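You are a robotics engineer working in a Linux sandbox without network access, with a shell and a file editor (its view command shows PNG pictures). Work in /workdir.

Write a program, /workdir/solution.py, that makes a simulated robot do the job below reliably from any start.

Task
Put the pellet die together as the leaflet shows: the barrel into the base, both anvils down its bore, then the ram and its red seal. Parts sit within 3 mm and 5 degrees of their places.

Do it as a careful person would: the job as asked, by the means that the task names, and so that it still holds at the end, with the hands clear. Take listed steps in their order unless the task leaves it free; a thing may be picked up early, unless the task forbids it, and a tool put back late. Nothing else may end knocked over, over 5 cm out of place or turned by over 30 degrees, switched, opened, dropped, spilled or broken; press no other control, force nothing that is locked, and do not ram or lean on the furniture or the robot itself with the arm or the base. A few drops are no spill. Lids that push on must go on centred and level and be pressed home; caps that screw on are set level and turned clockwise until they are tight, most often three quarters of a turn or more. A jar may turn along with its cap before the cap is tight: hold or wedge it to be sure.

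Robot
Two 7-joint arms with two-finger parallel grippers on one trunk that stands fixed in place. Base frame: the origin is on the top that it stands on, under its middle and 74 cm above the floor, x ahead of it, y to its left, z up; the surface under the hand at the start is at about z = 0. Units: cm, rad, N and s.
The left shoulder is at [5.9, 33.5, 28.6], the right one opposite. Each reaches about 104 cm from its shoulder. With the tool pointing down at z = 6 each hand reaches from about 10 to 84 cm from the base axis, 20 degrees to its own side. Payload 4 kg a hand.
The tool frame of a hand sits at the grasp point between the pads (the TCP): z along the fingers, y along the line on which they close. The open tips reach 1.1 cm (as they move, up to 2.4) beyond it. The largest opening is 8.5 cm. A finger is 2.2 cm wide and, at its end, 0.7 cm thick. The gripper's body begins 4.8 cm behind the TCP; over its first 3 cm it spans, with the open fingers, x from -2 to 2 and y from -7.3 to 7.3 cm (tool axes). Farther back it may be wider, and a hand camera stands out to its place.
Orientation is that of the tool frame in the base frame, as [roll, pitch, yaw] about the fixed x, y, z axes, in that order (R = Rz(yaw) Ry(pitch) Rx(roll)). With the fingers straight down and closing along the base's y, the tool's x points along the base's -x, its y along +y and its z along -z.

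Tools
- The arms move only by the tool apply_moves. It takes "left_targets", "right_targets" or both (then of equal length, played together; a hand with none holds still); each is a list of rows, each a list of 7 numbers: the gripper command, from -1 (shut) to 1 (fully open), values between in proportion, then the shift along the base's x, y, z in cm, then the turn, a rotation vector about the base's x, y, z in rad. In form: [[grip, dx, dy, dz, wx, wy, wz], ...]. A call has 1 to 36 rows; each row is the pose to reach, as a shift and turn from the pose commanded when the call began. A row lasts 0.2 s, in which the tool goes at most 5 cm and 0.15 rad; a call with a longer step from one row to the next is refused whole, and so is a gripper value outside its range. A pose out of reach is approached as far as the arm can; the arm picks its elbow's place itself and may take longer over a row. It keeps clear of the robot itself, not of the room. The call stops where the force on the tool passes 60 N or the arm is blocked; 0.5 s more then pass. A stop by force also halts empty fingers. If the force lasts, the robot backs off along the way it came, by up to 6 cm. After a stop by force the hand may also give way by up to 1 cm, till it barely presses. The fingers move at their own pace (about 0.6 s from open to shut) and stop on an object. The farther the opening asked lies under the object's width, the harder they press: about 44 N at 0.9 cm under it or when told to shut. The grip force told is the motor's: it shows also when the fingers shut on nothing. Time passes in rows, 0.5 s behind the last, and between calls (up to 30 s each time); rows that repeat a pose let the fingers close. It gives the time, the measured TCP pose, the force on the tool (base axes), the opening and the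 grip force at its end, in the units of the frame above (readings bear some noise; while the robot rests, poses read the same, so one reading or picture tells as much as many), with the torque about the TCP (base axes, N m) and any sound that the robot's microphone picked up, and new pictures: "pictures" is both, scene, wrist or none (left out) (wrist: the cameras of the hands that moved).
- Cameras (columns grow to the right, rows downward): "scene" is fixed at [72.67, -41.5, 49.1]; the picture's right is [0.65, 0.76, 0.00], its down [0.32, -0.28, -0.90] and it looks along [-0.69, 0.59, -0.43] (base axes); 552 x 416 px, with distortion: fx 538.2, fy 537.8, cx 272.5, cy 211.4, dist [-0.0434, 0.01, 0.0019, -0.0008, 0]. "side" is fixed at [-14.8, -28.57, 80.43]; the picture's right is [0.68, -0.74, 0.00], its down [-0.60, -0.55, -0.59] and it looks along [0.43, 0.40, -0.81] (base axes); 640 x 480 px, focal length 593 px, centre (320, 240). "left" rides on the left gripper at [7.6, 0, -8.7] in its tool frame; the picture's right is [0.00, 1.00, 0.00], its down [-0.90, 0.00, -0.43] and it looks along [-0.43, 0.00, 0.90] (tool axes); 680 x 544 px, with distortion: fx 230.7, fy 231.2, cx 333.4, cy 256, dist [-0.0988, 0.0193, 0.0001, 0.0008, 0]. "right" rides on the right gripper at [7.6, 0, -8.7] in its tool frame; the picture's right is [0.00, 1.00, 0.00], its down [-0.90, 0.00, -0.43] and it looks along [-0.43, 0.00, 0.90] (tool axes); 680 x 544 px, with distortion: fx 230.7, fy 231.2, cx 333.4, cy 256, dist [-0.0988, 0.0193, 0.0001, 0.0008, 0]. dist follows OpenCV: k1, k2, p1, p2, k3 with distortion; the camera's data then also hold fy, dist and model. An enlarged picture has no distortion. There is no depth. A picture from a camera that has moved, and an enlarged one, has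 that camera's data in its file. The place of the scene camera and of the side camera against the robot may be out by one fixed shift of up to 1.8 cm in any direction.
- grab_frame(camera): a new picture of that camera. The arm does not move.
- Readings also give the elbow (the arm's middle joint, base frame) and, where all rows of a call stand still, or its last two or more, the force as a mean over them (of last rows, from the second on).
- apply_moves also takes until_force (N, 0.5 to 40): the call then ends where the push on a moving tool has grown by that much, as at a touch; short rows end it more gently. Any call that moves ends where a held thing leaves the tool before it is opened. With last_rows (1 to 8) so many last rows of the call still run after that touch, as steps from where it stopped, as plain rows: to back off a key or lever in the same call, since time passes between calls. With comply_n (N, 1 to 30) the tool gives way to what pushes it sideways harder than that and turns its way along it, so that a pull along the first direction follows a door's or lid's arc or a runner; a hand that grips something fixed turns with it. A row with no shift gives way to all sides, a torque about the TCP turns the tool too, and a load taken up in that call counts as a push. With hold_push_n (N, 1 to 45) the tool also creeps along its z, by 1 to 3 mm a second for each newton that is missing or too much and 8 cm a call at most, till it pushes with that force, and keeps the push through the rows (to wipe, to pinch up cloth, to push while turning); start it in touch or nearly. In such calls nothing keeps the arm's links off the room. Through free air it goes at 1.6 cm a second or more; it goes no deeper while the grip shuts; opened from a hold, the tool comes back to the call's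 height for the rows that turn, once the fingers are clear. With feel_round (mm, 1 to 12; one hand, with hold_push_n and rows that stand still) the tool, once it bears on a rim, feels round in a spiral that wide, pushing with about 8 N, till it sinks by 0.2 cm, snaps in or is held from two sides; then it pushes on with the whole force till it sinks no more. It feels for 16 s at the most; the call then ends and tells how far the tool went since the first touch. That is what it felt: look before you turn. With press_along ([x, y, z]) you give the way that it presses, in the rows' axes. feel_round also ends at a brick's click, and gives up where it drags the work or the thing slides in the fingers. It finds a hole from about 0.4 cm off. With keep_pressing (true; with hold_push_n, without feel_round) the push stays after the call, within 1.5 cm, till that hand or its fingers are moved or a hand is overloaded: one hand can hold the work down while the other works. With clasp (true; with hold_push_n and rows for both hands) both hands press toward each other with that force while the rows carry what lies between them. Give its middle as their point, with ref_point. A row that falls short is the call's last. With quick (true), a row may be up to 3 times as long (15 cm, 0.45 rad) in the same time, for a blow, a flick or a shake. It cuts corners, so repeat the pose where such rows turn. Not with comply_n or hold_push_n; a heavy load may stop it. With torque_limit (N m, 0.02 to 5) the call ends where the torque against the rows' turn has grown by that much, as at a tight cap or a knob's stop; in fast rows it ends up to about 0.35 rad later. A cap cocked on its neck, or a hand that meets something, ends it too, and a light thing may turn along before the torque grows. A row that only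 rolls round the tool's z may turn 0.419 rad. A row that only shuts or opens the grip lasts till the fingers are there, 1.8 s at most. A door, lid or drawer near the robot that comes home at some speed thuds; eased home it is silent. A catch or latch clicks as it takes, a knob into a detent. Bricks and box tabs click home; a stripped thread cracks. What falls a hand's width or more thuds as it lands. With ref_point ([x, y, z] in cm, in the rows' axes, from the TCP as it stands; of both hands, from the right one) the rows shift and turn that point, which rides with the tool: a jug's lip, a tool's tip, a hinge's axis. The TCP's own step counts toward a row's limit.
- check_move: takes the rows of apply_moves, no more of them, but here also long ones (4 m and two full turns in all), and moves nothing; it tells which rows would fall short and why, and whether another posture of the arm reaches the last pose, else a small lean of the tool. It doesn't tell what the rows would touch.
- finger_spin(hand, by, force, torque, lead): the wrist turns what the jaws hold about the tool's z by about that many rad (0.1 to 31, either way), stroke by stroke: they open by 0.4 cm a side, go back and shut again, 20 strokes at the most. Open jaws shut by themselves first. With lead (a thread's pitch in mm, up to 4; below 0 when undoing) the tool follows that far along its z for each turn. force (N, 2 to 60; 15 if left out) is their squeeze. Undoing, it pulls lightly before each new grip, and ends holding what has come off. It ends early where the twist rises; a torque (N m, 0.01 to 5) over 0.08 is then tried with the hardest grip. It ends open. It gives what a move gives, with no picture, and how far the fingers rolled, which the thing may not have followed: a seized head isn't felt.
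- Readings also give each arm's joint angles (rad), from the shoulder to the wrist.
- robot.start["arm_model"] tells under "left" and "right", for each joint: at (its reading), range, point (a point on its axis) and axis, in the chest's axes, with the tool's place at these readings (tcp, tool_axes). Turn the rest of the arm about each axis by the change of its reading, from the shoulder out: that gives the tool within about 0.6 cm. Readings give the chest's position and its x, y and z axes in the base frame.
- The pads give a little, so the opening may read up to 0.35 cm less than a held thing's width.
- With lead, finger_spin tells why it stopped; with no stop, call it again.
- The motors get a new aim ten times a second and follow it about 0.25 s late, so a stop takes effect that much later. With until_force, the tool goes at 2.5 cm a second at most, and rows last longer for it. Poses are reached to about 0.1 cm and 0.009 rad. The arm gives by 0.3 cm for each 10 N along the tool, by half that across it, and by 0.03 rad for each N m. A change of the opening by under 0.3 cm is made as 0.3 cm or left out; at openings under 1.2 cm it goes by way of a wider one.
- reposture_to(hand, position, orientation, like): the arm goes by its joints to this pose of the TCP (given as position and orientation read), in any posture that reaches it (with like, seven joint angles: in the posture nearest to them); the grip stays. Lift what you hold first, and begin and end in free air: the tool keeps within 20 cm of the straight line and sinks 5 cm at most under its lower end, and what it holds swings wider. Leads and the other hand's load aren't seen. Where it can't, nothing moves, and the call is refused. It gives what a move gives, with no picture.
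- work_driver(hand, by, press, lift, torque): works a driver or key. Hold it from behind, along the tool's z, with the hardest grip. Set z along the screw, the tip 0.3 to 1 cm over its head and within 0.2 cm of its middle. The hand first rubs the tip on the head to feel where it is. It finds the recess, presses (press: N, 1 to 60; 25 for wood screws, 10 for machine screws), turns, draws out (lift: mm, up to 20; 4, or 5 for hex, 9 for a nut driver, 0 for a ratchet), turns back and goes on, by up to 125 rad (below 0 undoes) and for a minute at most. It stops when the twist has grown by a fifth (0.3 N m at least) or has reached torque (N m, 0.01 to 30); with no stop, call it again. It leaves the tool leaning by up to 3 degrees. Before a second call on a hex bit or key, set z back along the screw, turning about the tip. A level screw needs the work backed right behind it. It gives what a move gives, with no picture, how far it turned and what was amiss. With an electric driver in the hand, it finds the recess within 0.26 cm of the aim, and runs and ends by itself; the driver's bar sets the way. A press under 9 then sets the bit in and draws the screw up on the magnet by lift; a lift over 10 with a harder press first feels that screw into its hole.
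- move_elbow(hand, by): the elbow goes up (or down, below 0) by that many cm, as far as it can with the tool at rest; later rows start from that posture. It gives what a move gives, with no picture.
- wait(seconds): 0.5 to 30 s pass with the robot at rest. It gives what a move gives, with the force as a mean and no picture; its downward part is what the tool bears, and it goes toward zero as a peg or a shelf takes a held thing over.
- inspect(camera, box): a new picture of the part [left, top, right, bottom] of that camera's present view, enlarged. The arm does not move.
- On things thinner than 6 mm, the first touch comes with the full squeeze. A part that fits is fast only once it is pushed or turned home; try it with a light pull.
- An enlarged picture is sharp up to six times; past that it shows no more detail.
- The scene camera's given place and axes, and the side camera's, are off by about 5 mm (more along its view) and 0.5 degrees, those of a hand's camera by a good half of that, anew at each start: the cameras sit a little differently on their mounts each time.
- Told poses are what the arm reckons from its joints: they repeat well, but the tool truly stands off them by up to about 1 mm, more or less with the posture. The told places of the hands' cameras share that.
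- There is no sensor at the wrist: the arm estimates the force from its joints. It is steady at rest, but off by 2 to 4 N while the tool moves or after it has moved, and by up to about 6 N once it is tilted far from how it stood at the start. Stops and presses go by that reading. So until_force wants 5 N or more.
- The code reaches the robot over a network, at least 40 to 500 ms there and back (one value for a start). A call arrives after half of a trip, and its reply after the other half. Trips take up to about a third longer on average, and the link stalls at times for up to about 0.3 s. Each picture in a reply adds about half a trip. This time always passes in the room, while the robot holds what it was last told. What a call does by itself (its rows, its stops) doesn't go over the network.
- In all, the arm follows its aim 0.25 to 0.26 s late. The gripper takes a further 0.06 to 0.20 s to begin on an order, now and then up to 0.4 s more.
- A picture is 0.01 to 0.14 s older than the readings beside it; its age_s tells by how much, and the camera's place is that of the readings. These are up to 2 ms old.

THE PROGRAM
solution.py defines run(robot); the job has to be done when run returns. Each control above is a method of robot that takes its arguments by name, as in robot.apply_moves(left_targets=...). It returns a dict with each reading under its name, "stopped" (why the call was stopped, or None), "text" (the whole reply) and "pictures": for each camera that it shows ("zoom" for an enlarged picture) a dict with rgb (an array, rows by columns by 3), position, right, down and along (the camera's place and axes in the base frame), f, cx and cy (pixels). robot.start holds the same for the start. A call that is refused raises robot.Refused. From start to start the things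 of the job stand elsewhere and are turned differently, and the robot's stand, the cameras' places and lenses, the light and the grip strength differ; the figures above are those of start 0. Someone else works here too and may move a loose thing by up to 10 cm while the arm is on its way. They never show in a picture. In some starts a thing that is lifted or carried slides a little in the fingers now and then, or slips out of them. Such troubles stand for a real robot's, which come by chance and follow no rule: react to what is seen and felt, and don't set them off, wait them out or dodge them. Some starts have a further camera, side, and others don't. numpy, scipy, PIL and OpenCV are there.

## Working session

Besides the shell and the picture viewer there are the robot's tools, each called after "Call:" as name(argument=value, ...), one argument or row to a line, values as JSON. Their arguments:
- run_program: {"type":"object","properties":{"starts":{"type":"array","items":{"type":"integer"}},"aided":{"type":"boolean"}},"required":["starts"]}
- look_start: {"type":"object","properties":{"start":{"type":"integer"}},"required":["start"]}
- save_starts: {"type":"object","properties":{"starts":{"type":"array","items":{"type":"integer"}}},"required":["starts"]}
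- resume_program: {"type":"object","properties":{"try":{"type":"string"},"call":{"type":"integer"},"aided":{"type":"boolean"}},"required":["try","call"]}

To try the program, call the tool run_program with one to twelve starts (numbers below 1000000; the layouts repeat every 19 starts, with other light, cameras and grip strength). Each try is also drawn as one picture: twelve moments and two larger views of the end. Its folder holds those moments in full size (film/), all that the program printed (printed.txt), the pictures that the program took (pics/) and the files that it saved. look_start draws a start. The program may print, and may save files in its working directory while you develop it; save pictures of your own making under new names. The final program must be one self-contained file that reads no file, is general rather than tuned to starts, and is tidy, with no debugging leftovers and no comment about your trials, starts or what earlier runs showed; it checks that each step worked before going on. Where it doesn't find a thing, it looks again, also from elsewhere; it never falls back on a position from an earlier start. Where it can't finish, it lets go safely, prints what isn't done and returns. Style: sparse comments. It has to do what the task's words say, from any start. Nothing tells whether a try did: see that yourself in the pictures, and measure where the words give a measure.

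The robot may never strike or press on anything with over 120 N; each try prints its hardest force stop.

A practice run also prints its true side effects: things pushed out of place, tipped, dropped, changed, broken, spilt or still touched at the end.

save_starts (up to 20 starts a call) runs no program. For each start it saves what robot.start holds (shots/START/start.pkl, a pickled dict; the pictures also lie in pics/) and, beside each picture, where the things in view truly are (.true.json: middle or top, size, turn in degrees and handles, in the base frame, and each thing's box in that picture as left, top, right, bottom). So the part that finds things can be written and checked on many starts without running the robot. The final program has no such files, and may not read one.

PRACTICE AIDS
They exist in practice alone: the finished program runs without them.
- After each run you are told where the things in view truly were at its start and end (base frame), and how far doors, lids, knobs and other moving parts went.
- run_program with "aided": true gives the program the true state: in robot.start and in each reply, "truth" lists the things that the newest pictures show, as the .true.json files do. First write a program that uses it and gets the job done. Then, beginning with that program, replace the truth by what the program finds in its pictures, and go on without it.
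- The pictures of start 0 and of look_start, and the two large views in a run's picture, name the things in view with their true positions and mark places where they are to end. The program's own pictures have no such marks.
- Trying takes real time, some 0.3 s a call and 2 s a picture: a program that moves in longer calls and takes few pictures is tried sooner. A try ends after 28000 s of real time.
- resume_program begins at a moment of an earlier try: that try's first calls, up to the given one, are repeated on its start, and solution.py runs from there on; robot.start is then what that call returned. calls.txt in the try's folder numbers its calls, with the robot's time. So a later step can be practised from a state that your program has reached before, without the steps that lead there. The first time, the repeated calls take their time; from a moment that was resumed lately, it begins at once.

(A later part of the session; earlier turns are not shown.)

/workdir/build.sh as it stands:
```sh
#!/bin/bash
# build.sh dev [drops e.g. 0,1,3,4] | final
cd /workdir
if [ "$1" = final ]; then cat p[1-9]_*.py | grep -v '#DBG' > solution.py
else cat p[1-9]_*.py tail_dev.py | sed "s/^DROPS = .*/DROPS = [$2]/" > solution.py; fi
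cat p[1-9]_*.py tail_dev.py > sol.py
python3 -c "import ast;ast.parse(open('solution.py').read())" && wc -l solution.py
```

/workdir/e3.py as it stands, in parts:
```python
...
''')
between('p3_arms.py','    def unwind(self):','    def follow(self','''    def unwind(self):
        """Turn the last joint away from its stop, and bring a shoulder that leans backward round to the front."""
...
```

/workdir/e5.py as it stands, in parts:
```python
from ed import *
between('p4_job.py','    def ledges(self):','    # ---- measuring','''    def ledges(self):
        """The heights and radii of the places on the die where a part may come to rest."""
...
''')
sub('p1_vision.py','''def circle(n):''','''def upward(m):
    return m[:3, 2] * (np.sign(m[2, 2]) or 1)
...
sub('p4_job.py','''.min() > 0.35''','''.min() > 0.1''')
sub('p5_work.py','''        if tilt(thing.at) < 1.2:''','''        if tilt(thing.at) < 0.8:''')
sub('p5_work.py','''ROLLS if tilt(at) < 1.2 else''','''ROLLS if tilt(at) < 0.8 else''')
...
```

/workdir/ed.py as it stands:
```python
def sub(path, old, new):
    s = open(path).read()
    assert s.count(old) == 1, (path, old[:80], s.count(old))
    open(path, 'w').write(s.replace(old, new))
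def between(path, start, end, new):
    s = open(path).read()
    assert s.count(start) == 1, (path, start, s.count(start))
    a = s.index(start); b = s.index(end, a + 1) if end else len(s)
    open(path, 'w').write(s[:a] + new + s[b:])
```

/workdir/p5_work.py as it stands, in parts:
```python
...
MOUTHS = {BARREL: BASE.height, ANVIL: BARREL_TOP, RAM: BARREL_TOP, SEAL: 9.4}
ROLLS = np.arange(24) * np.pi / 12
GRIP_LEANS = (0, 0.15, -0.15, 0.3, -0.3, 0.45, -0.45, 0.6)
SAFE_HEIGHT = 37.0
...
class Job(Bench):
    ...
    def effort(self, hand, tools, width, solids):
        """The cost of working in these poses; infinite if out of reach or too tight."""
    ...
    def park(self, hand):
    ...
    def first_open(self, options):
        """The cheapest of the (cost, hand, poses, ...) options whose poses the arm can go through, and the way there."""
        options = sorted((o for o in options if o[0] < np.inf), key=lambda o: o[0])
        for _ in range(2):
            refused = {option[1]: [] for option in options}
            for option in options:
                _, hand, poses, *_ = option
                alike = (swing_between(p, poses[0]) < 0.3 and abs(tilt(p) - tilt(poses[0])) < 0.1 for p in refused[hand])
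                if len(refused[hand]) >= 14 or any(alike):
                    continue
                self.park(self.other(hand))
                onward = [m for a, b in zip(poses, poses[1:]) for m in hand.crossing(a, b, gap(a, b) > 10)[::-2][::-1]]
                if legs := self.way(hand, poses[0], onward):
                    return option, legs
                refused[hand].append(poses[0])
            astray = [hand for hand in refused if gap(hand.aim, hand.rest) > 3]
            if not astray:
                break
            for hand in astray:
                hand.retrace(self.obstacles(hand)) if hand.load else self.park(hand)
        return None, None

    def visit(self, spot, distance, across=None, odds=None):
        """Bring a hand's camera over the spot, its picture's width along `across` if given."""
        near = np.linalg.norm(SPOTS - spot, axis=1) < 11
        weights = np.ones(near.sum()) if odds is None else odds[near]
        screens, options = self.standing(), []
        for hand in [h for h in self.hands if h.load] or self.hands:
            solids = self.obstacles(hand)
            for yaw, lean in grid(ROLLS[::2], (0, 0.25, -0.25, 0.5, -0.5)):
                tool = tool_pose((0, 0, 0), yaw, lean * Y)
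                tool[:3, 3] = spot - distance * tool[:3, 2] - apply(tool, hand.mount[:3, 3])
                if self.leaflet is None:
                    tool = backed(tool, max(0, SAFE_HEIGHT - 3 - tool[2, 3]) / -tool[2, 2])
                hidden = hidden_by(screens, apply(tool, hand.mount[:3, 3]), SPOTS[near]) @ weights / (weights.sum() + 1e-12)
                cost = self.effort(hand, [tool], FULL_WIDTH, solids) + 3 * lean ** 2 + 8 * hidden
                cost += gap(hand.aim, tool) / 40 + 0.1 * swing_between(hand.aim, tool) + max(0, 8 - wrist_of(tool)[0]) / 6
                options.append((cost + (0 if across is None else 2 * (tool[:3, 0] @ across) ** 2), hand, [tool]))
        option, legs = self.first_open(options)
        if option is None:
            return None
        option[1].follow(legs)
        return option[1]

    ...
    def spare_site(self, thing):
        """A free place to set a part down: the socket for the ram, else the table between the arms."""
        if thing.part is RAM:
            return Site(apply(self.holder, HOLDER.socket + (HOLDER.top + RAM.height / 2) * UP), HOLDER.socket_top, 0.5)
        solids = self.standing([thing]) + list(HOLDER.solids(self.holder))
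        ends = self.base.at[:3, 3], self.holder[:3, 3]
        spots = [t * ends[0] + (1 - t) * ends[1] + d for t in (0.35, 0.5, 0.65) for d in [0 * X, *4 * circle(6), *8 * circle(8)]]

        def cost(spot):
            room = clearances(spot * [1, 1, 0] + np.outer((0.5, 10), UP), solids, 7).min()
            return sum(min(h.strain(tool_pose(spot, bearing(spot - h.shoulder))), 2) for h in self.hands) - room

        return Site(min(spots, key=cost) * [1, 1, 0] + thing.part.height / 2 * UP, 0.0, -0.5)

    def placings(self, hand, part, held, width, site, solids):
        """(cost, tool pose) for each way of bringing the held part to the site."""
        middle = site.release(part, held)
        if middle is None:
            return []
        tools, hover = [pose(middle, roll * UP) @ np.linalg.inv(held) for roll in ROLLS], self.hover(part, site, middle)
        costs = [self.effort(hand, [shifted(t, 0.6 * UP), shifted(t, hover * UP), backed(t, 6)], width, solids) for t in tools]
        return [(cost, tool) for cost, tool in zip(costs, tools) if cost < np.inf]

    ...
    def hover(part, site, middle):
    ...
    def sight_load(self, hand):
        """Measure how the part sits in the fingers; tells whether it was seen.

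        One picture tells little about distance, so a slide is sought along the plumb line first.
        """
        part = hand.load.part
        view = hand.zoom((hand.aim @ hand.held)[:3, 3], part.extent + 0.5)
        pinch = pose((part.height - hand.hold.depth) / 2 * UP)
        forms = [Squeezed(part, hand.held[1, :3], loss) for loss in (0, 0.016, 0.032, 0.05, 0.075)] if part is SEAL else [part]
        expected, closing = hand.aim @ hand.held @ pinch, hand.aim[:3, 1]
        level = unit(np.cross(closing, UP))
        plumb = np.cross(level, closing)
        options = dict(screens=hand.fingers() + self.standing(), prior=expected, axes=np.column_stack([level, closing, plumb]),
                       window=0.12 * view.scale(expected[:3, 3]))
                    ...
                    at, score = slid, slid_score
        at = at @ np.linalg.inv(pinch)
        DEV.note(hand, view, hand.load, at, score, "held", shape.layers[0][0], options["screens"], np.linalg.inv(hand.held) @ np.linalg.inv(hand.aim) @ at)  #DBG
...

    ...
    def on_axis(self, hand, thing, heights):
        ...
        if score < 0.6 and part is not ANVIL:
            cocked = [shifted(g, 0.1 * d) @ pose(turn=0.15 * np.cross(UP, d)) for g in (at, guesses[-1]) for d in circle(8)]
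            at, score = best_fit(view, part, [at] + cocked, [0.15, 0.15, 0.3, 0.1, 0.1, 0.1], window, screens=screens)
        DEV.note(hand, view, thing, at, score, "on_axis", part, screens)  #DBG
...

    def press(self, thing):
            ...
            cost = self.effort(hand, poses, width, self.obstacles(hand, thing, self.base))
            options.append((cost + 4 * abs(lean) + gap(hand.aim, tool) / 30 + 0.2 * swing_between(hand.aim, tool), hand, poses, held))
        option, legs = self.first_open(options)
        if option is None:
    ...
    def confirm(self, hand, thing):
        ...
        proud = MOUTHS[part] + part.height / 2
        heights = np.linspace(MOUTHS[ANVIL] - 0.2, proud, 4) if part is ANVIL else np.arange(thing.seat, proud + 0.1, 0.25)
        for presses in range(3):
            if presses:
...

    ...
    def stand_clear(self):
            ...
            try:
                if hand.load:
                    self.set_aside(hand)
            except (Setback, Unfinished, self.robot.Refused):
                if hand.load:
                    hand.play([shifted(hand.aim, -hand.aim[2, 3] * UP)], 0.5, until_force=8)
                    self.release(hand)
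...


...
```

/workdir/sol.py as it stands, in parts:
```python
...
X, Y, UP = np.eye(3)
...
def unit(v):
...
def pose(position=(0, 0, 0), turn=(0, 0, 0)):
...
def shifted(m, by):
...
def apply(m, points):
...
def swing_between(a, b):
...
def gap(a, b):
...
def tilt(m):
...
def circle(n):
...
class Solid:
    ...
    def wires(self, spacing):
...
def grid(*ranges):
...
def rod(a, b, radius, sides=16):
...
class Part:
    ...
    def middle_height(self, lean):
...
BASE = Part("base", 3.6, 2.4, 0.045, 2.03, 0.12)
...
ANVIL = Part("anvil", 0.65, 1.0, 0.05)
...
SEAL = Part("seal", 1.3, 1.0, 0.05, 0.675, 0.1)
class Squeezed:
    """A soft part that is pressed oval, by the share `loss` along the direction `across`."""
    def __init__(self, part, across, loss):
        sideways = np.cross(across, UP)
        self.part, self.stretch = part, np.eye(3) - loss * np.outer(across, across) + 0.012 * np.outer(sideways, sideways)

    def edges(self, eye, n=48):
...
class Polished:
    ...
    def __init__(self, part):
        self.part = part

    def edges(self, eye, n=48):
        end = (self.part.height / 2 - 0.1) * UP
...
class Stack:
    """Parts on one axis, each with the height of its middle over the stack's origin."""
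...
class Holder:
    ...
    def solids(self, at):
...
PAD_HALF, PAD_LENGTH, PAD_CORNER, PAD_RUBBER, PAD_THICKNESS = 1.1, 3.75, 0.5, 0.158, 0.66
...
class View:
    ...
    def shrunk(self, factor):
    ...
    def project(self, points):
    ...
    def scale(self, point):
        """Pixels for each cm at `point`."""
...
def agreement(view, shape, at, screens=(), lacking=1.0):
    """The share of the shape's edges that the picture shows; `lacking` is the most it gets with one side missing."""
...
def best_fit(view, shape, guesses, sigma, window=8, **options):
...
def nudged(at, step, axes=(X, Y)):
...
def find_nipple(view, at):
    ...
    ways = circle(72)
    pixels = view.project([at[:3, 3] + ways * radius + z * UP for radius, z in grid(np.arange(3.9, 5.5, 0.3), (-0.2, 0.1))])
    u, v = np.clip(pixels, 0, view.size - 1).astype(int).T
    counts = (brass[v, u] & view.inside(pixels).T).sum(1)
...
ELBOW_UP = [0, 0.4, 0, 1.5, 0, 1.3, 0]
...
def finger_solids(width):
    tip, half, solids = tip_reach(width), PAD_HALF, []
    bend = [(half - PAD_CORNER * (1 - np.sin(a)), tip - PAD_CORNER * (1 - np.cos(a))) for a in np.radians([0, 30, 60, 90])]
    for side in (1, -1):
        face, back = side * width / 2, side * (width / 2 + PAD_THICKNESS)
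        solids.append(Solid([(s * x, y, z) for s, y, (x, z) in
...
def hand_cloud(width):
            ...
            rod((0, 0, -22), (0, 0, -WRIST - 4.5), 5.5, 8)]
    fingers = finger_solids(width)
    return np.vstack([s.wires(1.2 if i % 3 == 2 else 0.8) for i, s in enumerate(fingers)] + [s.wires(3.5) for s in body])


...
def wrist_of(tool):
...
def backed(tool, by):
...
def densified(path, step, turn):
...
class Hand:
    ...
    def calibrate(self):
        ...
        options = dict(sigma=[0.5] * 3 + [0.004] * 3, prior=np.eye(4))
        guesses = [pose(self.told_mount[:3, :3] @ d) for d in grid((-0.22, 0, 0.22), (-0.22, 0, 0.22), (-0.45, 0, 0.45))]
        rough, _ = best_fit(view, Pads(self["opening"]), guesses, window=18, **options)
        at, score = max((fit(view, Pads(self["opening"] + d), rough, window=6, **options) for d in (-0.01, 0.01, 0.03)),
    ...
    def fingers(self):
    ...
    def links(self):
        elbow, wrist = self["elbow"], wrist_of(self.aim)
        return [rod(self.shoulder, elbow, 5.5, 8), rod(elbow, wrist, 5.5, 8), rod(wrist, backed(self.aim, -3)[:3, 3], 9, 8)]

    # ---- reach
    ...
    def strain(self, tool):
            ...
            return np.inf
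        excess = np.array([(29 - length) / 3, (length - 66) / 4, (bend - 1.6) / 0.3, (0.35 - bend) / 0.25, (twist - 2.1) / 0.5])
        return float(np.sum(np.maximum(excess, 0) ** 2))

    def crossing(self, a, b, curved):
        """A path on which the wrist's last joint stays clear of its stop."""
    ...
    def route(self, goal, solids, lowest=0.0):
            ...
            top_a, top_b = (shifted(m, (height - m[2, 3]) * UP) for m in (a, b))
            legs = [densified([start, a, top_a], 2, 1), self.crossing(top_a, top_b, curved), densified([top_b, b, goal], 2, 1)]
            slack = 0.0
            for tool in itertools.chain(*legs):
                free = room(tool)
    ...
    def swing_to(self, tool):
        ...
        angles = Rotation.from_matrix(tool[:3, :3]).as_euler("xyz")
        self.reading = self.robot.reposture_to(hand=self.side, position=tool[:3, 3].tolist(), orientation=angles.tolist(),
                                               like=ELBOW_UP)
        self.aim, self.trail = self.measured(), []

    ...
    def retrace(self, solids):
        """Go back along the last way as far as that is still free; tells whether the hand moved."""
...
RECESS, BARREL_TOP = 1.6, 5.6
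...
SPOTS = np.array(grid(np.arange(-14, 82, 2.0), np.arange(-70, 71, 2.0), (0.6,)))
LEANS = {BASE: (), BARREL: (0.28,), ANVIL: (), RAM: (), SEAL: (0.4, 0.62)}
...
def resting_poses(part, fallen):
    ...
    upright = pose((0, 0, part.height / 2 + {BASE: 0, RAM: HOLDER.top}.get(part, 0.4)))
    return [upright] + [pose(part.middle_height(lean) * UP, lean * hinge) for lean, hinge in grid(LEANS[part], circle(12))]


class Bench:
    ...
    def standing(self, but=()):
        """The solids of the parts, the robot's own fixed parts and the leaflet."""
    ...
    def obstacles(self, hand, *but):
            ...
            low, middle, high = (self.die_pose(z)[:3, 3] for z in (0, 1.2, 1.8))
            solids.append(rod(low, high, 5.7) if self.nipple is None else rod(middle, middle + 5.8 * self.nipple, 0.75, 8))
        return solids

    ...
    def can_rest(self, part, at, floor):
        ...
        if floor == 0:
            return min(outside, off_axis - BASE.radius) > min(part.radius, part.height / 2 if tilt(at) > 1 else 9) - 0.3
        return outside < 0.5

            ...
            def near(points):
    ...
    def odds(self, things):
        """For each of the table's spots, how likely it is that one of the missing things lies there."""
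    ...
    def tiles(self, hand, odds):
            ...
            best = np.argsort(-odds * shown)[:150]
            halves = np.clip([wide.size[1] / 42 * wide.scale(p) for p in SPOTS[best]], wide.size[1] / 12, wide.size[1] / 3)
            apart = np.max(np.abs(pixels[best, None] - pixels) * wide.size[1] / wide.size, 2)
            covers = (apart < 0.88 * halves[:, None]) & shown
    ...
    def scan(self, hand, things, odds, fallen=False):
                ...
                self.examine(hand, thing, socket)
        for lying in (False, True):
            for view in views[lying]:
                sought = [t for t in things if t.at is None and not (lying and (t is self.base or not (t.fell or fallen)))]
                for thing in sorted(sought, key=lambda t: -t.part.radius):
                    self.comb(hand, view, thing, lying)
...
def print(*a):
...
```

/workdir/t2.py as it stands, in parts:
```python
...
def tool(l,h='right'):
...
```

```bash
cd /workdir; python3 - <<'E'
from ed import *
sub('p1_vision.py','''        self.part, self.stretch = part, np.eye(3) - loss * np.outer(across, across) + 0.012 * np.outer(sideways, sideways)
''','''        self.part = part
        self.stretch = np.eye(3) - loss * np.outer(across, across) + 0.012 * np.outer(sideways, sideways)
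''')
sub('p2_scene.py','''    pixels = view.project([at[:3, 3] + ways * radius + z * UP for radius, z in grid(np.arange(3.9, 5.5, 0.3), (-0.2, 0.1))])
''','''    rings = [ways * radius + z * UP for radius, z in grid(np.arange(3.9, 5.5, 0.3), (-0.2, 0.1))]
    pixels = view.project(at[:3, 3] + rings)
''')
sub('p3_arms.py','''    bend = [(half - PAD_CORNER * (1 - np.sin(a)), tip - PAD_CORNER * (1 - np.cos(a))) for a in np.radians([0, 30, 60, 90])]
''','''    bend = [(half - PAD_CORNER * (1 - np.sin(a)), tip - PAD_CORNER * (1 - np.cos(a)))
            for a in np.radians([0, 30, 60, 90])]
''')
sub('p3_arms.py','''    fingers = finger_solids(width)
    return np.vstack([s.wires(1.2 if i % 3 == 2 else 0.8) for i, s in enumerate(fingers)] + [s.wires(3.5) for s in body])
''','''    fingers = [s.wires(spacing) for s, spacing in zip(finger_solids(width), (0.8, 0.8, 1.2) * 2)]
    return np.vstack(fingers + [s.wires(3.5) for s in body])
''')
sub('p3_arms.py','''        guesses = [pose(self.told_mount[:3, :3] @ d) for d in grid((-0.22, 0, 0.22), (-0.22, 0, 0.22), (-0.45, 0, 0.45))]
''','''        guesses = [pose(self.told_mount[:3, :3] @ np.multiply(d, (0.22, 0.22, 0.45))) for d in grid(*[(-1, 0, 1)] * 3)]
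''')
sub('p3_arms.py','''        elbow, wrist = self["elbow"], wrist_of(self.aim)
        return [rod(self.shoulder, elbow, 5.5, 8), rod(elbow, wrist, 5.5, 8), rod(wrist, backed(self.aim, -3)[:3, 3], 9, 8)]
''','''        elbow, wrist, tips = self["elbow"], wrist_of(self.aim), apply(self.aim, 3 * UP)
        return [rod(self.shoulder, elbow, 5.5, 8), rod(elbow, wrist, 5.5, 8), rod(wrist, tips, 9, 8)]
''')
sub('p3_arms.py','''        excess = np.array([(29 - length) / 3, (length - 66) / 4, (bend - 1.6) / 0.3, (0.35 - bend) / 0.25, (twist - 2.1) / 0.5])
''','''        excess = (29 - length) / 3, (length - 66) / 4, (bend - 1.6) / 0.3, (0.35 - bend) / 0.25, (twist - 2.1) / 0.5
''')
sub('p3_arms.py','''            legs = [densified([start, a, top_a], 2, 1), self.crossing(top_a, top_b, curved), densified([top_b, b, goal], 2, 1)]
''','''            legs = [densified([start, a, top_a], 2, 1), self.crossing(top_a, top_b, curved),
                    densified([top_b, b, goal], 2, 1)]
''')
sub('p3_arms.py','''        self.reading = self.robot.reposture_to(hand=self.side, position=tool[:3, 3].tolist(), orientation=angles.tolist(),
                                               like=ELBOW_UP)
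''','''        self.reading = self.robot.reposture_to(hand=self.side, position=tool[:3, 3].tolist(),
                                               orientation=angles.tolist(), like=ELBOW_UP)
''')
sub('p4_job.py','''    return [upright] + [pose(part.middle_height(lean) * UP, lean * hinge) for lean, hinge in grid(LEANS[part], circle(12))]
''','''    leaning = [pose(part.middle_height(lean) * UP, lean * hinge) for lean, hinge in grid(LEANS[part], circle(12))]
    return [upright] + leaning
''')
sub('p4_job.py','''            solids.append(rod(low, high, 5.7) if self.nipple is None else rod(middle, middle + 5.8 * self.nipple, 0.75, 8))
''','''            if self.nipple is None:
                solids.append(rod(low, high, 5.7))
            else:
                solids.append(rod(middle, middle + 5.8 * self.nipple, 0.75, 8))
''')
sub('p4_job.py','''            halves = np.clip([wide.size[1] / 42 * wide.scale(p) for p in SPOTS[best]], wide.size[1] / 12, wide.size[1] / 3)
''','''            halves = wide.size[1] * np.clip([wide.scale(p) / 42 for p in SPOTS[best]], 1 / 12, 1 / 3)
''')
sub('p4_job.py','''        for lying in (False, True):
            for view in views[lying]:
                sought = [t for t in things if t.at is None and not (lying and (t is self.base or not (t.fell or fallen)))]
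''','''        toppled = [t for t in things if t is not self.base and (t.fell or fallen)]
        for lying in (False, True):
            for view in views[lying]:
                sought = [t for t in (toppled if lying else things) if t.at is None]
''')
sub('p4_job.py','''            return min(outside, off_axis - BASE.radius) > min(part.radius, part.height / 2 if tilt(at) > 1 else 9) - 0.3
''','''            half_width = part.radius if tilt(at) < 1 else min(part.radius, part.height / 2)
            return min(outside, off_axis - BASE.radius) > half_width - 0.3
''')
sub('p5_work.py','''        """The cheapest of the (cost, hand, poses, ...) options whose poses the arm can go through, and the way there."""''',
'''        """The cheapest (cost, hand, poses, ...) option whose poses the arm can go through, and the way there."""''')
sub('p5_work.py','''                alike = (swing_between(p, poses[0]) < 0.3 and abs(tilt(p) - tilt(poses[0])) < 0.1 for p in refused[hand])
''','''                alike = (swing_between(p, poses[0]) < 0.3 and abs(tilt(p) - tilt(poses[0])) < 0.1
                         for p in refused[hand])
''')
sub('p5_work.py','''                hand.retrace(self.obstacles(hand)) if hand.load else self.park(hand)
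''','''                if hand.load:
                    hand.retrace(self.obstacles(hand))
                else:
                    self.park(hand)
''')
sub('p5_work.py','''        weights = np.ones(near.sum()) if odds is None else odds[near]
''','''        weights = np.ones(near.sum()) if odds is None else odds[near]
        weights = weights / (weights.sum() + 1e-12)
''')
sub('p5_work.py','''SPOTS[near]) @ weights / (weights.sum() + 1e-12)
''','''SPOTS[near]) @ weights
''')
sub('p5_work.py','''                cost += gap(hand.aim, tool) / 40 + 0.1 * swing_between(hand.aim, tool) + max(0, 8 - wrist_of(tool)[0]) / 6
                options.append((cost + (0 if across is None else 2 * (tool[:3, 0] @ across) ** 2), hand, [tool]))
''','''                cost += gap(hand.aim, tool) / 40 + 0.1 * swing_between(hand.aim, tool)
                cost += max(0, 8 - wrist_of(tool)[0]) / 6 + 2 * (tool[:3, 0] @ across) ** 2
                options.append((cost, hand, [tool]))
''')
sub('p5_work.py','def visit(self, spot, distance, across=None, odds=None):','def visit(self, spot, distance, across=(0, 0, 0), odds=None):')
sub('p5_work.py','''        spots = [t * ends[0] + (1 - t) * ends[1] + d for t in (0.35, 0.5, 0.65) for d in [0 * X, *4 * circle(6), *8 * circle(8)]]
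''','''        offsets = [0 * X, *4 * circle(6), *8 * circle(8)]
        spots = [t * ends[0] + (1 - t) * ends[1] + offset for t, offset in grid((0.35, 0.5, 0.65), offsets)]
''')
sub('p5_work.py','''        tools, hover = [pose(middle, roll * UP) @ np.linalg.inv(held) for roll in ROLLS], self.hover(part, site, middle)
        costs = [self.effort(hand, [shifted(t, 0.6 * UP), shifted(t, hover * UP), backed(t, 6)], width, solids) for t in tools]
''','''        hover = self.hover(part, site, middle) * UP
        tools = [pose(middle, roll * UP) @ np.linalg.inv(held) for roll in ROLLS]
        costs = [self.effort(hand, [shifted(t, 0.6 * UP), shifted(t, hover), backed(t, 6)], width, solids)
                 for t in tools]
''')
between('p5_work.py','''        forms = [Squeezed(part''','''        at = at @ np.linalg.inv(pinch)''','''        forms = [Squeezed(part, hand.held[1, :3], loss) for loss in SQUASHES] if part is SEAL else [part]
        shapes = [Stack([(form, -pinch[2, 3])]) for form in forms]
        expected, closing = hand.aim @ hand.held @ pinch, hand.aim[:3, 1]
        centre, level = expected[:3, 3], unit(np.cross(closing, UP))
        plumb = np.cross(level, closing)
        options = dict(screens=hand.fingers() + self.standing(), prior=expected, window=0.12 * view.scale(centre),
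                       axes=np.column_stack([level, closing, plumb]))
        guesses = nudged(expected, 0.08, [level, plumb])
        sigma = [0.03 if part is SEAL else 0.08, 0.03, 0.1, 0.004, 0.03, 0.004]
        at, score, shape = max(((*best_fit(view, s, guesses, sigma, **options), s) for s in shapes), key=lambda r: r[1])
        small = view.shrunk(14 / view.scale(centre))
        for enough, aside, play in ((0.45, [0], 0.04), (0.36, np.arange(-0.6, 0.7, 0.15), 1)):
            if score < enough or (gap(at, expected) > 0.15 and play < 1):
                guesses = [pose(centre + x * level + z * plumb, turn * closing) @ pose(-centre) @ expected
                           for x, z, turn in grid(aside, np.arange(-2.4, 0.8, 0.15), np.arange(-0.6, 0.7, 0.15))]
                guesses = sorted(guesses, key=lambda g: -agreement(small, shape, g, hand.fingers()))[:10]
                slid, slid_score = best_fit(view, shape, [at] + guesses, [play, 0.03, 1, 0.004, 0.5, 0.004], **options)
                if slid_score > score + 0.08:
                    at, score = slid, slid_score
''')
sub('p5_work.py','''                guesses = sorted(guesses, key=lambda g: -agreement(small, shape, g, hand.fingers()))[:10]''','''                guesses = sorted(guesses, key=lambda g: -agreement(small, shape, g, fingers))[:10]''')
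sub('p5_work.py','''        plumb = np.cross(level, closing)
        options = dict(screens=hand.fingers() + self.standing()''','''        plumb, fingers = np.cross(level, closing), hand.fingers()
        options = dict(screens=fingers + self.standing()''')
sub('p5_work.py','''GRIP_LEANS = (''','''SQUASHES = (0, 0.016, 0.032, 0.05, 0.075)
GRIP_LEANS = (''')
sub('p5_work.py','''            cocked = [shifted(g, 0.1 * d) @ pose(turn=0.15 * np.cross(UP, d)) for g in (at, guesses[-1]) for d in circle(8)]
''','''            cocked = [shifted(guess, 0.1 * way) @ pose(turn=0.15 * np.cross(UP, way))
                      for guess, way in grid((at, guesses[-1]), circle(8))]
''')
sub('p5_work.py','''            options.append((cost + 4 * abs(lean) + gap(hand.aim, tool) / 30 + 0.2 * swing_between(hand.aim, tool), hand, poses, held))
''','''            cost += 4 * abs(lean) + gap(hand.aim, tool) / 30 + 0.2 * swing_between(hand.aim, tool)
            options.append((cost, hand, poses, held))
''')
sub('p5_work.py','''        heights = np.linspace(MOUTHS[ANVIL] - 0.2, proud, 4) if part is ANVIL else np.arange(thing.seat, proud + 0.1, 0.25)
''','''        heights = np.arange(BARREL_TOP - 0.15 if part is ANVIL else thing.seat, proud + 0.11, 0.25)
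''')
E
./build.sh dev; cat p[1-9]_*.py | grep -v '#DBG' | awk 'length>120'; python3 - <<'E'
import ast,re
src=open('/workdir/sol.py').read().split('# ======')[0]
src='\n'.join(l for l in src.split('\n') if '#DBG' not in l)
names=set()
for n in ast.walk(ast.parse(src)):
    if isinstance(n,(ast.FunctionDef,ast.ClassDef)): names.add(n.name)
    if isinstance(n,ast.Name) and isinstance(n.ctx,ast.Store): names.add(n.id)
    if isinstance(n,ast.Attribute) and isinstance(n.ctx,ast.Store): names.add(n.attr)
    if isinstance(n,ast.arg): names.add(n.arg)
print([n for n in names if len(re.findall(r'\b'+n+r'\b',src))<2])
E
```

```text
1955 solution.py
['__getitem__']
```

```bash
cd /workdir; python3 - <<'E'
from ed import *
sub('p5_work.py','BARREL_TOP - 0.15 if part is ANVIL else thing.seat, proud + 0.11','BARREL_TOP - 0.25 if part is ANVIL else thing.seat, proud + 0.1')
E
./build.sh dev
```

```text
1955 solution.py
```

Call:
run_program(
  starts=[20,21,22,23,24,25,26,27,28,29,30,31],
  aided=true,
)

```text
start 20: the program ran to its end; ended at 286 s after 188 calls; force stops 0; side effects: none; picture: runs/019_start20/film.png
truly, at the start (base frame, cm): die base middle [15.8, 13.9, 1.2], turned -26.0 degrees; die barrel middle [12.8, -6.6, 2.8], turned 93.0 degrees; die anvil middle [21.3, -10.1, 1.3], turned -32.0 degrees; die anvil middle [9.6, -24.2, 0.5], turned -73.0 degrees; die ram middle [18.9, -17.7, 3.7], turned -89.0 degrees; ram seal middle [21.4, -4.9, 1.3], turned 57.0 degrees; pellet die leaflet middle [40.1, 11.8, 13.3], turned -91.0 degrees; lens wipe box middle [59.0, -36.0, 3.5], turned -97.0 degrees; die parts holder middle [16.3, -11.8, 1.2], turned -89.0 degrees
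truly, at the end (base frame, cm): die base middle [15.8, 13.9, 1.2], turned -26.0 degrees; die barrel middle [15.4, 13.0, 3.6], turned 93.0 degrees; die anvil middle [15.3, 13.0, 2.1], turned -4.0 degrees; die ram middle [15.3, 13.0, 6.5], turned -88.0 degrees; ram seal middle [15.3, 13.0, 6.2], turned 71.0 degrees
119  187s Trying the ram again: the left arm stopped short: stopped in row 4 (left hand): the held t
120  188s Trying the ram again: it slipped from the fingers.
188  286s real 466 s, cpu 40 s

start 21: the program ran to its end; ended at 923 s after 489 calls; force stops 12, the hardest at 66 N; side effects: none; picture: runs/019_start21/film.png
truly, at the start (base frame, cm): die base middle [18.5, 20.0, 1.2], turned 66.0 degrees; die barrel middle [26.1, -2.9, 2.8], turned 180.0 degrees; die anvil middle [22.0, -14.8, 0.5], turned -9.0 degrees; die anvil middle [6.4, -12.6, 0.5], turned -84.0 degrees; die ram middle [23.5, -6.8, 3.7], turned -90.0 degrees; ram seal middle [13.2, -5.1, 0.5], turned -99.0 degrees; pellet die leaflet middle [47.5, 20.1, 13.3], turned -93.0 degrees; die parts holder middle [21.0, -0.7, 1.2], turned -90.0 degrees; lens wipe box middle [64.0, -31.0, 3.5], turned -97.0 degrees
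truly, at the end (base frame, cm): die base middle [18.5, 20.0, 1.2], turned 66.0 degrees; die barrel middle [19.4, 19.6, 3.6], turned -162.0 degrees; die anvil middle [19.4, 19.6, 2.1], turned 22.0 degrees; die anvil middle [19.4, 19.6, 3.1], turned -45.0 degrees; die ram middle [19.4, 19.6, 6.5], turned -72.0 degrees; ram seal middle [19.6, 19.4, 9.5], turned -54.0 degrees
 83  121s Trying the anvil again: no grip reaches it.
172  259s Trying the seal again: it isn't where it was.
227  356s Trying the seal again: it isn't home.
248  392s Trying the seal again: it isn't home.
270  430s Trying the seal again: it isn't home.
292  468s Trying the seal again: it isn't home.
314  505s Trying the seal again: it isn't home.
336  543s Trying the seal again: it isn't home.
485  906s Stopped, as the seal wasn't found. Not in place: seal.
489  923s real 1468 s, cpu 314 s

start 22: the program ran to its end; ended at 320 s after 171 calls; force stops 0; side effects: none; picture: runs/019_start22/film.png
truly, at the start (base frame, cm): die base middle [24.4, 15.1, 1.2], turned -145.0 degrees; die barrel middle [18.0, -7.7, 2.8], turned -89.0 degrees; die anvil middle [19.8, -3.2, 1.3], turned -125.0 degrees; die anvil middle [14.6, -17.5, 1.3], turned -139.0 degrees; die ram middle [22.8, -18.0, 3.7], turned -99.0 degrees; ram seal middle [15.7, -1.9, 1.0], turned -50.0 degrees; pellet die leaflet middle [48.1, 11.8, 13.3], turned -101.0 degrees; die parts holder middle [21.2, -11.7, 1.2], turned -99.0 degrees; lens wipe box middle [64.0, -36.0, 3.5], turned -97.0 degrees
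truly, at the end (base frame, cm): die base middle [24.4, 15.1, 1.2], turned -145.0 degrees; die barrel middle [23.9, 15.9, 3.6], turned -88.0 degrees; die anvil middle [23.9, 15.9, 2.1], turned -121.0 degrees; die anvil middle [23.9, 15.9, 3.1], turned -105.0 degrees; die ram middle [23.8, 15.9, 6.5], turned -72.0 degrees; ram seal middle [23.8, 15.8, 6.1], turned 27.0 degrees
171  320s real 505 s, cpu 41 s

start 23: the program ran to its end; ended at 274 s after 187 calls; force stops 0; side effects: none; picture: runs/019_start23/film.png
truly, at the start (base frame, cm): die base middle [19.6, 10.6, 1.2], turned 64.0 degrees; die barrel middle [12.6, -7.9, 2.5], turned -146.0 degrees; die anvil middle [23.0, -17.0, 1.3], turned 12.0 degrees; die anvil middle [8.9, -24.7, 0.5], turned 120.0 degrees; die ram middle [22.5, -21.5, 3.7], turned -90.0 degrees; ram seal middle [21.2, -26.5, 0.5], turned 22.0 degrees; pellet die leaflet middle [46.2, 7.3, 13.3], turned -76.0 degrees; lens wipe box middle [64.0, -41.0, 3.5], turned -97.0 degrees; die parts holder middle [20.0, -15.5, 1.2], turned -90.0 degrees
truly, at the end (base frame, cm): die base middle [19.6, 10.5, 1.2], turned 64.0 degrees; die barrel middle [20.5, 10.1, 3.6], turned -102.0 degrees; die anvil middle [20.5, 10.1, 3.1], turned 33.0 degrees; die anvil middle [20.5, 10.1, 2.1], turned 145.0 degrees; die ram middle [20.5, 10.1, 6.5], turned -87.0 degrees; ram seal middle [20.5, 10.1, 6.1], turned 37.0 degrees
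 65  103s Trying the anvil again: it isn't where it was.
187  274s real 507 s, cpu 58 s

start 24: the program ran to its end; ended at 553 s after 327 calls; force stops 0; side effects: none; picture: runs/019_start24/film.png
truly, at the start (base frame, cm): die base middle [17.7, 22.4, 1.2], turned -133.0 degrees; die barrel middle [26.7, -8.2, 2.8], turned 133.0 degrees; die anvil middle [18.9, -11.0, 1.3], turned 38.0 degrees; die anvil middle [8.1, -17.1, 0.5], turned -170.0 degrees; die ram middle [22.1, -15.0, 3.7], turned -100.0 degrees; ram seal middle [23.5, 4.9, 0.5], turned 63.0 degrees; pellet die leaflet middle [43.8, 25.7, 13.3], turned -83.0 degrees; die parts holder middle [20.7, -8.7, 1.2], turned -100.0 degrees; lens wipe box middle [64.0, -31.0, 3.5], turned -97.0 degrees
truly, at the end (base frame, cm): die base middle [17.7, 22.4, 1.2], turned -133.0 degrees; die barrel middle [17.0, 23.1, 3.6], turned 117.0 degrees; die anvil middle [17.0, 23.0, 2.1], turned -61.0 degrees; die anvil middle [17.0, 23.1, 3.1], turned 129.0 degrees; die ram middle [17.0, 23.1, 6.5], turned -85.0 degrees; ram seal middle [23.5, 4.9, 0.5], turned 63.0 degrees; pellet die leaflet middle [43.8, 25.7, 13.3], turned -83.0 degrees
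324  540s Stopped, as the seal wasn't found. Not in place: seal.
327  553s real 853 s, cpu 168 s

start 25: the program ran to its end; ended at 298 s after 186 calls; force stops 0; side effects: none; picture: runs/019_start25/film.png
truly, at the start (base frame, cm): die base middle [10.2, 8.5, 1.2], turned -83.0 degrees; die barrel middle [13.9, -6.2, 2.8], turned -137.0 degrees; die anvil middle [11.4, -11.7, 1.3], turned 15.0 degrees; die anvil middle [5.5, -20.8, 0.5], turned -49.0 degrees; die ram middle [18.8, -15.5, 3.7], turned -91.0 degrees; ram seal middle [21.2, -9.9, 1.3], turned -18.0 degrees; pellet die leaflet middle [45.5, 13.5, 13.3], turned -94.0 degrees; lens wipe box middle [59.0, -36.0, 3.5], turned -97.0 degrees; die parts holder middle [16.4, -9.5, 1.2], turned -91.0 degrees
truly, at the end (base frame, cm): die base middle [10.2, 8.5, 1.2], turned -83.0 degrees; die barrel middle [9.3, 8.4, 3.6], turned -107.0 degrees; die anvil middle [9.3, 8.4, 3.1], turned 6.0 degrees; die anvil middle [9.2, 8.4, 2.1], turned -39.0 degrees; die ram middle [9.2, 8.4, 6.5], turned -91.0 degrees; ram seal middle [9.2, 8.3, 6.1], turned -33.0 degrees
186  298s real 501 s, cpu 54 s

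start 26: the program ran to its end; ended at 294 s after 180 calls; force stops 0; side effects: none; picture: runs/019_start26/film.png
truly, at the start (base frame, cm): die base middle [14.0, 20.9, 1.2], turned -21.0 degrees; die barrel middle [11.4, 4.8, 2.5], turned -78.0 degrees; die anvil middle [9.9, -0.8, 1.3], turned 134.0 degrees; die anvil middle [10.3, -8.7, 1.3], turned 178.0 degrees; die ram middle [17.5, -11.5, 3.7], turned -90.0 degrees; ram seal middle [17.1, -16.2, 0.5], turned -148.0 degrees; pellet die leaflet middle [37.3, 21.0, 13.3], turned -76.0 degrees; die parts holder middle [15.0, -5.5, 1.2], turned -90.0 degrees; label tape roll middle [59.0, 69.0, 1.0], turned -90.0 degrees
truly, at the end (base frame, cm): die base middle [14.0, 20.9, 1.2], turned -21.0 degrees; die barrel middle [13.7, 20.0, 3.6], turned -78.0 degrees; die anvil middle [13.7, 20.0, 2.1], turned 132.0 degrees; die anvil middle [13.7, 20.0, 3.1], turned 84.0 degrees; die ram middle [13.7, 20.0, 6.5], turned -90.0 degrees; ram seal middle [13.7, 20.0, 6.1], turned 138.0 degrees; pellet die leaflet middle [37.3, 21.0, 13.3], turned -76.0 degrees
 83  131s Trying the anvil again: it isn't where it was.
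180  294s real 503 s, cpu 44 s

start 27: the program ran to its end; ended at 264 s after 171 calls; force stops 0; side effects: none; picture: runs/019_start27/film.png
truly, at the start (base frame, cm): die base middle [23.9, 13.5, 1.2], turned 80.0 degrees; die barrel middle [27.1, -9.7, 2.5], turned -128.0 degrees; die anvil middle [13.1, -8.1, 0.5], turned 127.0 degrees; die anvil middle [14.7, -21.4, 0.5], turned -179.0 degrees; die ram middle [22.5, -16.5, 3.7], turned -90.0 degrees; ram seal middle [19.2, -21.2, 0.5], turned -1.0 degrees; pellet die leaflet middle [48.9, 2.7, 13.3], turned -77.0 degrees; die parts holder middle [20.0, -10.5, 1.2], turned -90.0 degrees; lens wipe box middle [64.0, -36.0, 3.5], turned -97.0 degrees
truly, at the end (base frame, cm): die base middle [23.9, 13.5, 1.2], turned 80.0 degrees; die barrel middle [24.9, 13.3, 3.6], turned -100.0 degrees; die anvil middle [24.9, 13.3, 3.1], turned 120.0 degrees; die anvil middle [24.9, 13.3, 2.1], turned -144.0 degrees; die ram middle [24.9, 13.3, 6.5], turned -58.0 degrees; ram seal middle [24.9, 13.3, 6.1], turned 31.0 degrees
171  264s real 451 s, cpu 38 s

start 28: the program ran to its end; ended at 281 s after 186 calls; force stops 0; side effects: none; picture: runs/019_start28/film.png
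truly, at the start (base frame, cm): die base middle [24.6, 12.8, 1.2], turned -91.0 degrees; die barrel middle [21.2, -6.4, 2.8], turned -83.0 degrees; die anvil middle [20.4, -14.1, 1.3], turned -175.0 degrees; die anvil middle [6.1, -19.3, 0.5], turned 126.0 degrees; die ram middle [23.4, -17.7, 3.7], turned -83.0 degrees; ram seal middle [15.6, -4.5, 1.3], turned 168.0 degrees; pellet die leaflet middle [47.8, 15.8, 13.3], turned -69.0 degrees; lens wipe box middle [64.0, -36.0, 3.5], turned -97.0 degrees; die parts holder middle [20.1, -12.1, 1.2], turned -83.0 degrees
truly, at the end (base frame, cm): die base middle [24.6, 12.7, 1.2], turned -91.0 degrees; die barrel middle [23.7, 12.8, 3.6], turned -65.0 degrees; die anvil middle [23.7, 12.7, 2.1], turned -146.0 degrees; die anvil middle [23.7, 12.8, 3.1], turned 116.0 degrees; die ram middle [23.7, 12.8, 6.5], turned -68.0 degrees; ram seal middle [23.7, 12.7, 6.1], turned -162.0 degrees
 85  130s Trying the anvil again: it isn't where it was.
186  281s real 495 s, cpu 57 s

start 29: the program ran to its end; ended at 247 s after 176 calls; force stops 0; side effects: none; picture: runs/019_start29/film.png
truly, at the start (base frame, cm): die base middle [40.0, -9.2, 1.2], turned 147.0 degrees; die barrel middle [49.8, 12.6, 2.8], turned 23.0 degrees; die anvil middle [51.5, 4.5, 0.5], turned -30.0 degrees; die anvil middle [65.8, 18.1, 1.3], turned 26.0 degrees; die ram middle [59.4, 20.5, 3.7], turned 45.0 degrees; ram seal middle [58.0, 7.3, 1.3], turned -106.0 degrees; pellet die leaflet middle [25.3, 14.7, 13.3], turned 36.0 degrees; die parts holder middle [56.9, 14.5, 1.2], turned 45.0 degrees
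truly, at the end (base frame, cm): die base middle [40.0, -9.2, 1.2], turned 147.0 degrees; die barrel middle [40.6, -8.4, 3.6], turned -7.0 degrees; die anvil middle [40.6, -8.3, 2.1], turned -26.0 degrees; die anvil middle [40.6, -8.4, 3.1], turned -6.0 degrees; die ram middle [40.6, -8.4, 6.5], turned 16.0 degrees; ram seal middle [40.6, -8.4, 6.1], turned -134.0 degrees; lens wipe box middle [43.9, 63.6, 3.5], turned 38.0 degrees
 56   84s Trying the anvil again: it isn't where it was.
176  247s real 472 s, cpu 47 s

start 30: the program ran to its end; ended at 345 s after 196 calls; force stops 1, the hardest at 66 N; side effects: none; picture: runs/019_start30/film.png
truly, at the start (base frame, cm): die base middle [10.4, 10.4, 1.2], turned 135.0 degrees; die barrel middle [15.5, -9.3, 2.8], turned -88.0 degrees; die anvil middle [21.9, -15.1, 0.5], turned 131.0 degrees; die anvil middle [4.8, -22.0, 0.5], turned -34.0 degrees; die ram middle [16.6, -20.7, 3.7], turned -88.0 degrees; ram seal middle [13.4, -24.5, 1.0], turned 11.0 degrees; pellet die leaflet middle [36.8, 7.6, 13.3], turned -89.0 degrees; lens wipe box middle [59.0, -41.0, 3.5], turned -97.0 degrees; die parts holder middle [13.9, -14.8, 1.2], turned -88.0 degrees
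truly, at the end (base frame, cm): die base middle [10.4, 10.4, 1.2], turned 135.0 degrees; die barrel middle [11.0, 11.1, 3.6], turned -71.0 degrees; die anvil middle [11.0, 11.1, 2.1], turned 148.0 degrees; die anvil middle [11.0, 11.1, 3.1], turned -97.0 degrees; die ram middle [11.0, 11.1, 6.5], turned -96.0 degrees; ram seal middle [11.0, 11.1, 6.1], turned -45.0 degrees; lens wipe box middle [59.0, -41.0, 3.5], turned -97.0 degrees
136  222s Trying the seal again: it isn't where it was.
196  345s real 550 s, cpu 43 s

start 31: the program ran to its end; ended at 276 s after 176 calls; force stops 0; side effects: none; picture: runs/019_start31/film.png
truly, at the start (base frame, cm): die base middle [6.3, -9.1, 1.2], turned 40.0 degrees; die barrel middle [7.8, 10.6, 2.5], turned 10.0 degrees; die anvil middle [23.0, 13.3, 1.3], turned 111.0 degrees; die anvil middle [28.1, 3.8, 0.5], turned -19.0 degrees; die ram middle [18.7, 13.7, 3.7], turned 42.0 degrees; ram seal middle [14.5, -0.5, 1.3], turned -115.0 degrees; die parts holder middle [15.9, 7.8, 1.2], turned 42.0 degrees
truly, at the end (base frame, cm): die base middle [6.3, -9.1, 1.2], turned 40.0 degrees; die barrel middle [6.9, -9.8, 3.6], turned 69.0 degrees; die anvil middle [6.9, -9.9, 2.1], turned 168.0 degrees; die anvil middle [6.9, -9.9, 3.1], turned 3.0 degrees; die ram middle [6.9, -9.9, 6.5], turned 59.0 degrees; ram seal middle [6.9, -9.8, 6.1], turned -99.0 degrees
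176  276s real 456 s, cpu 39 s
```

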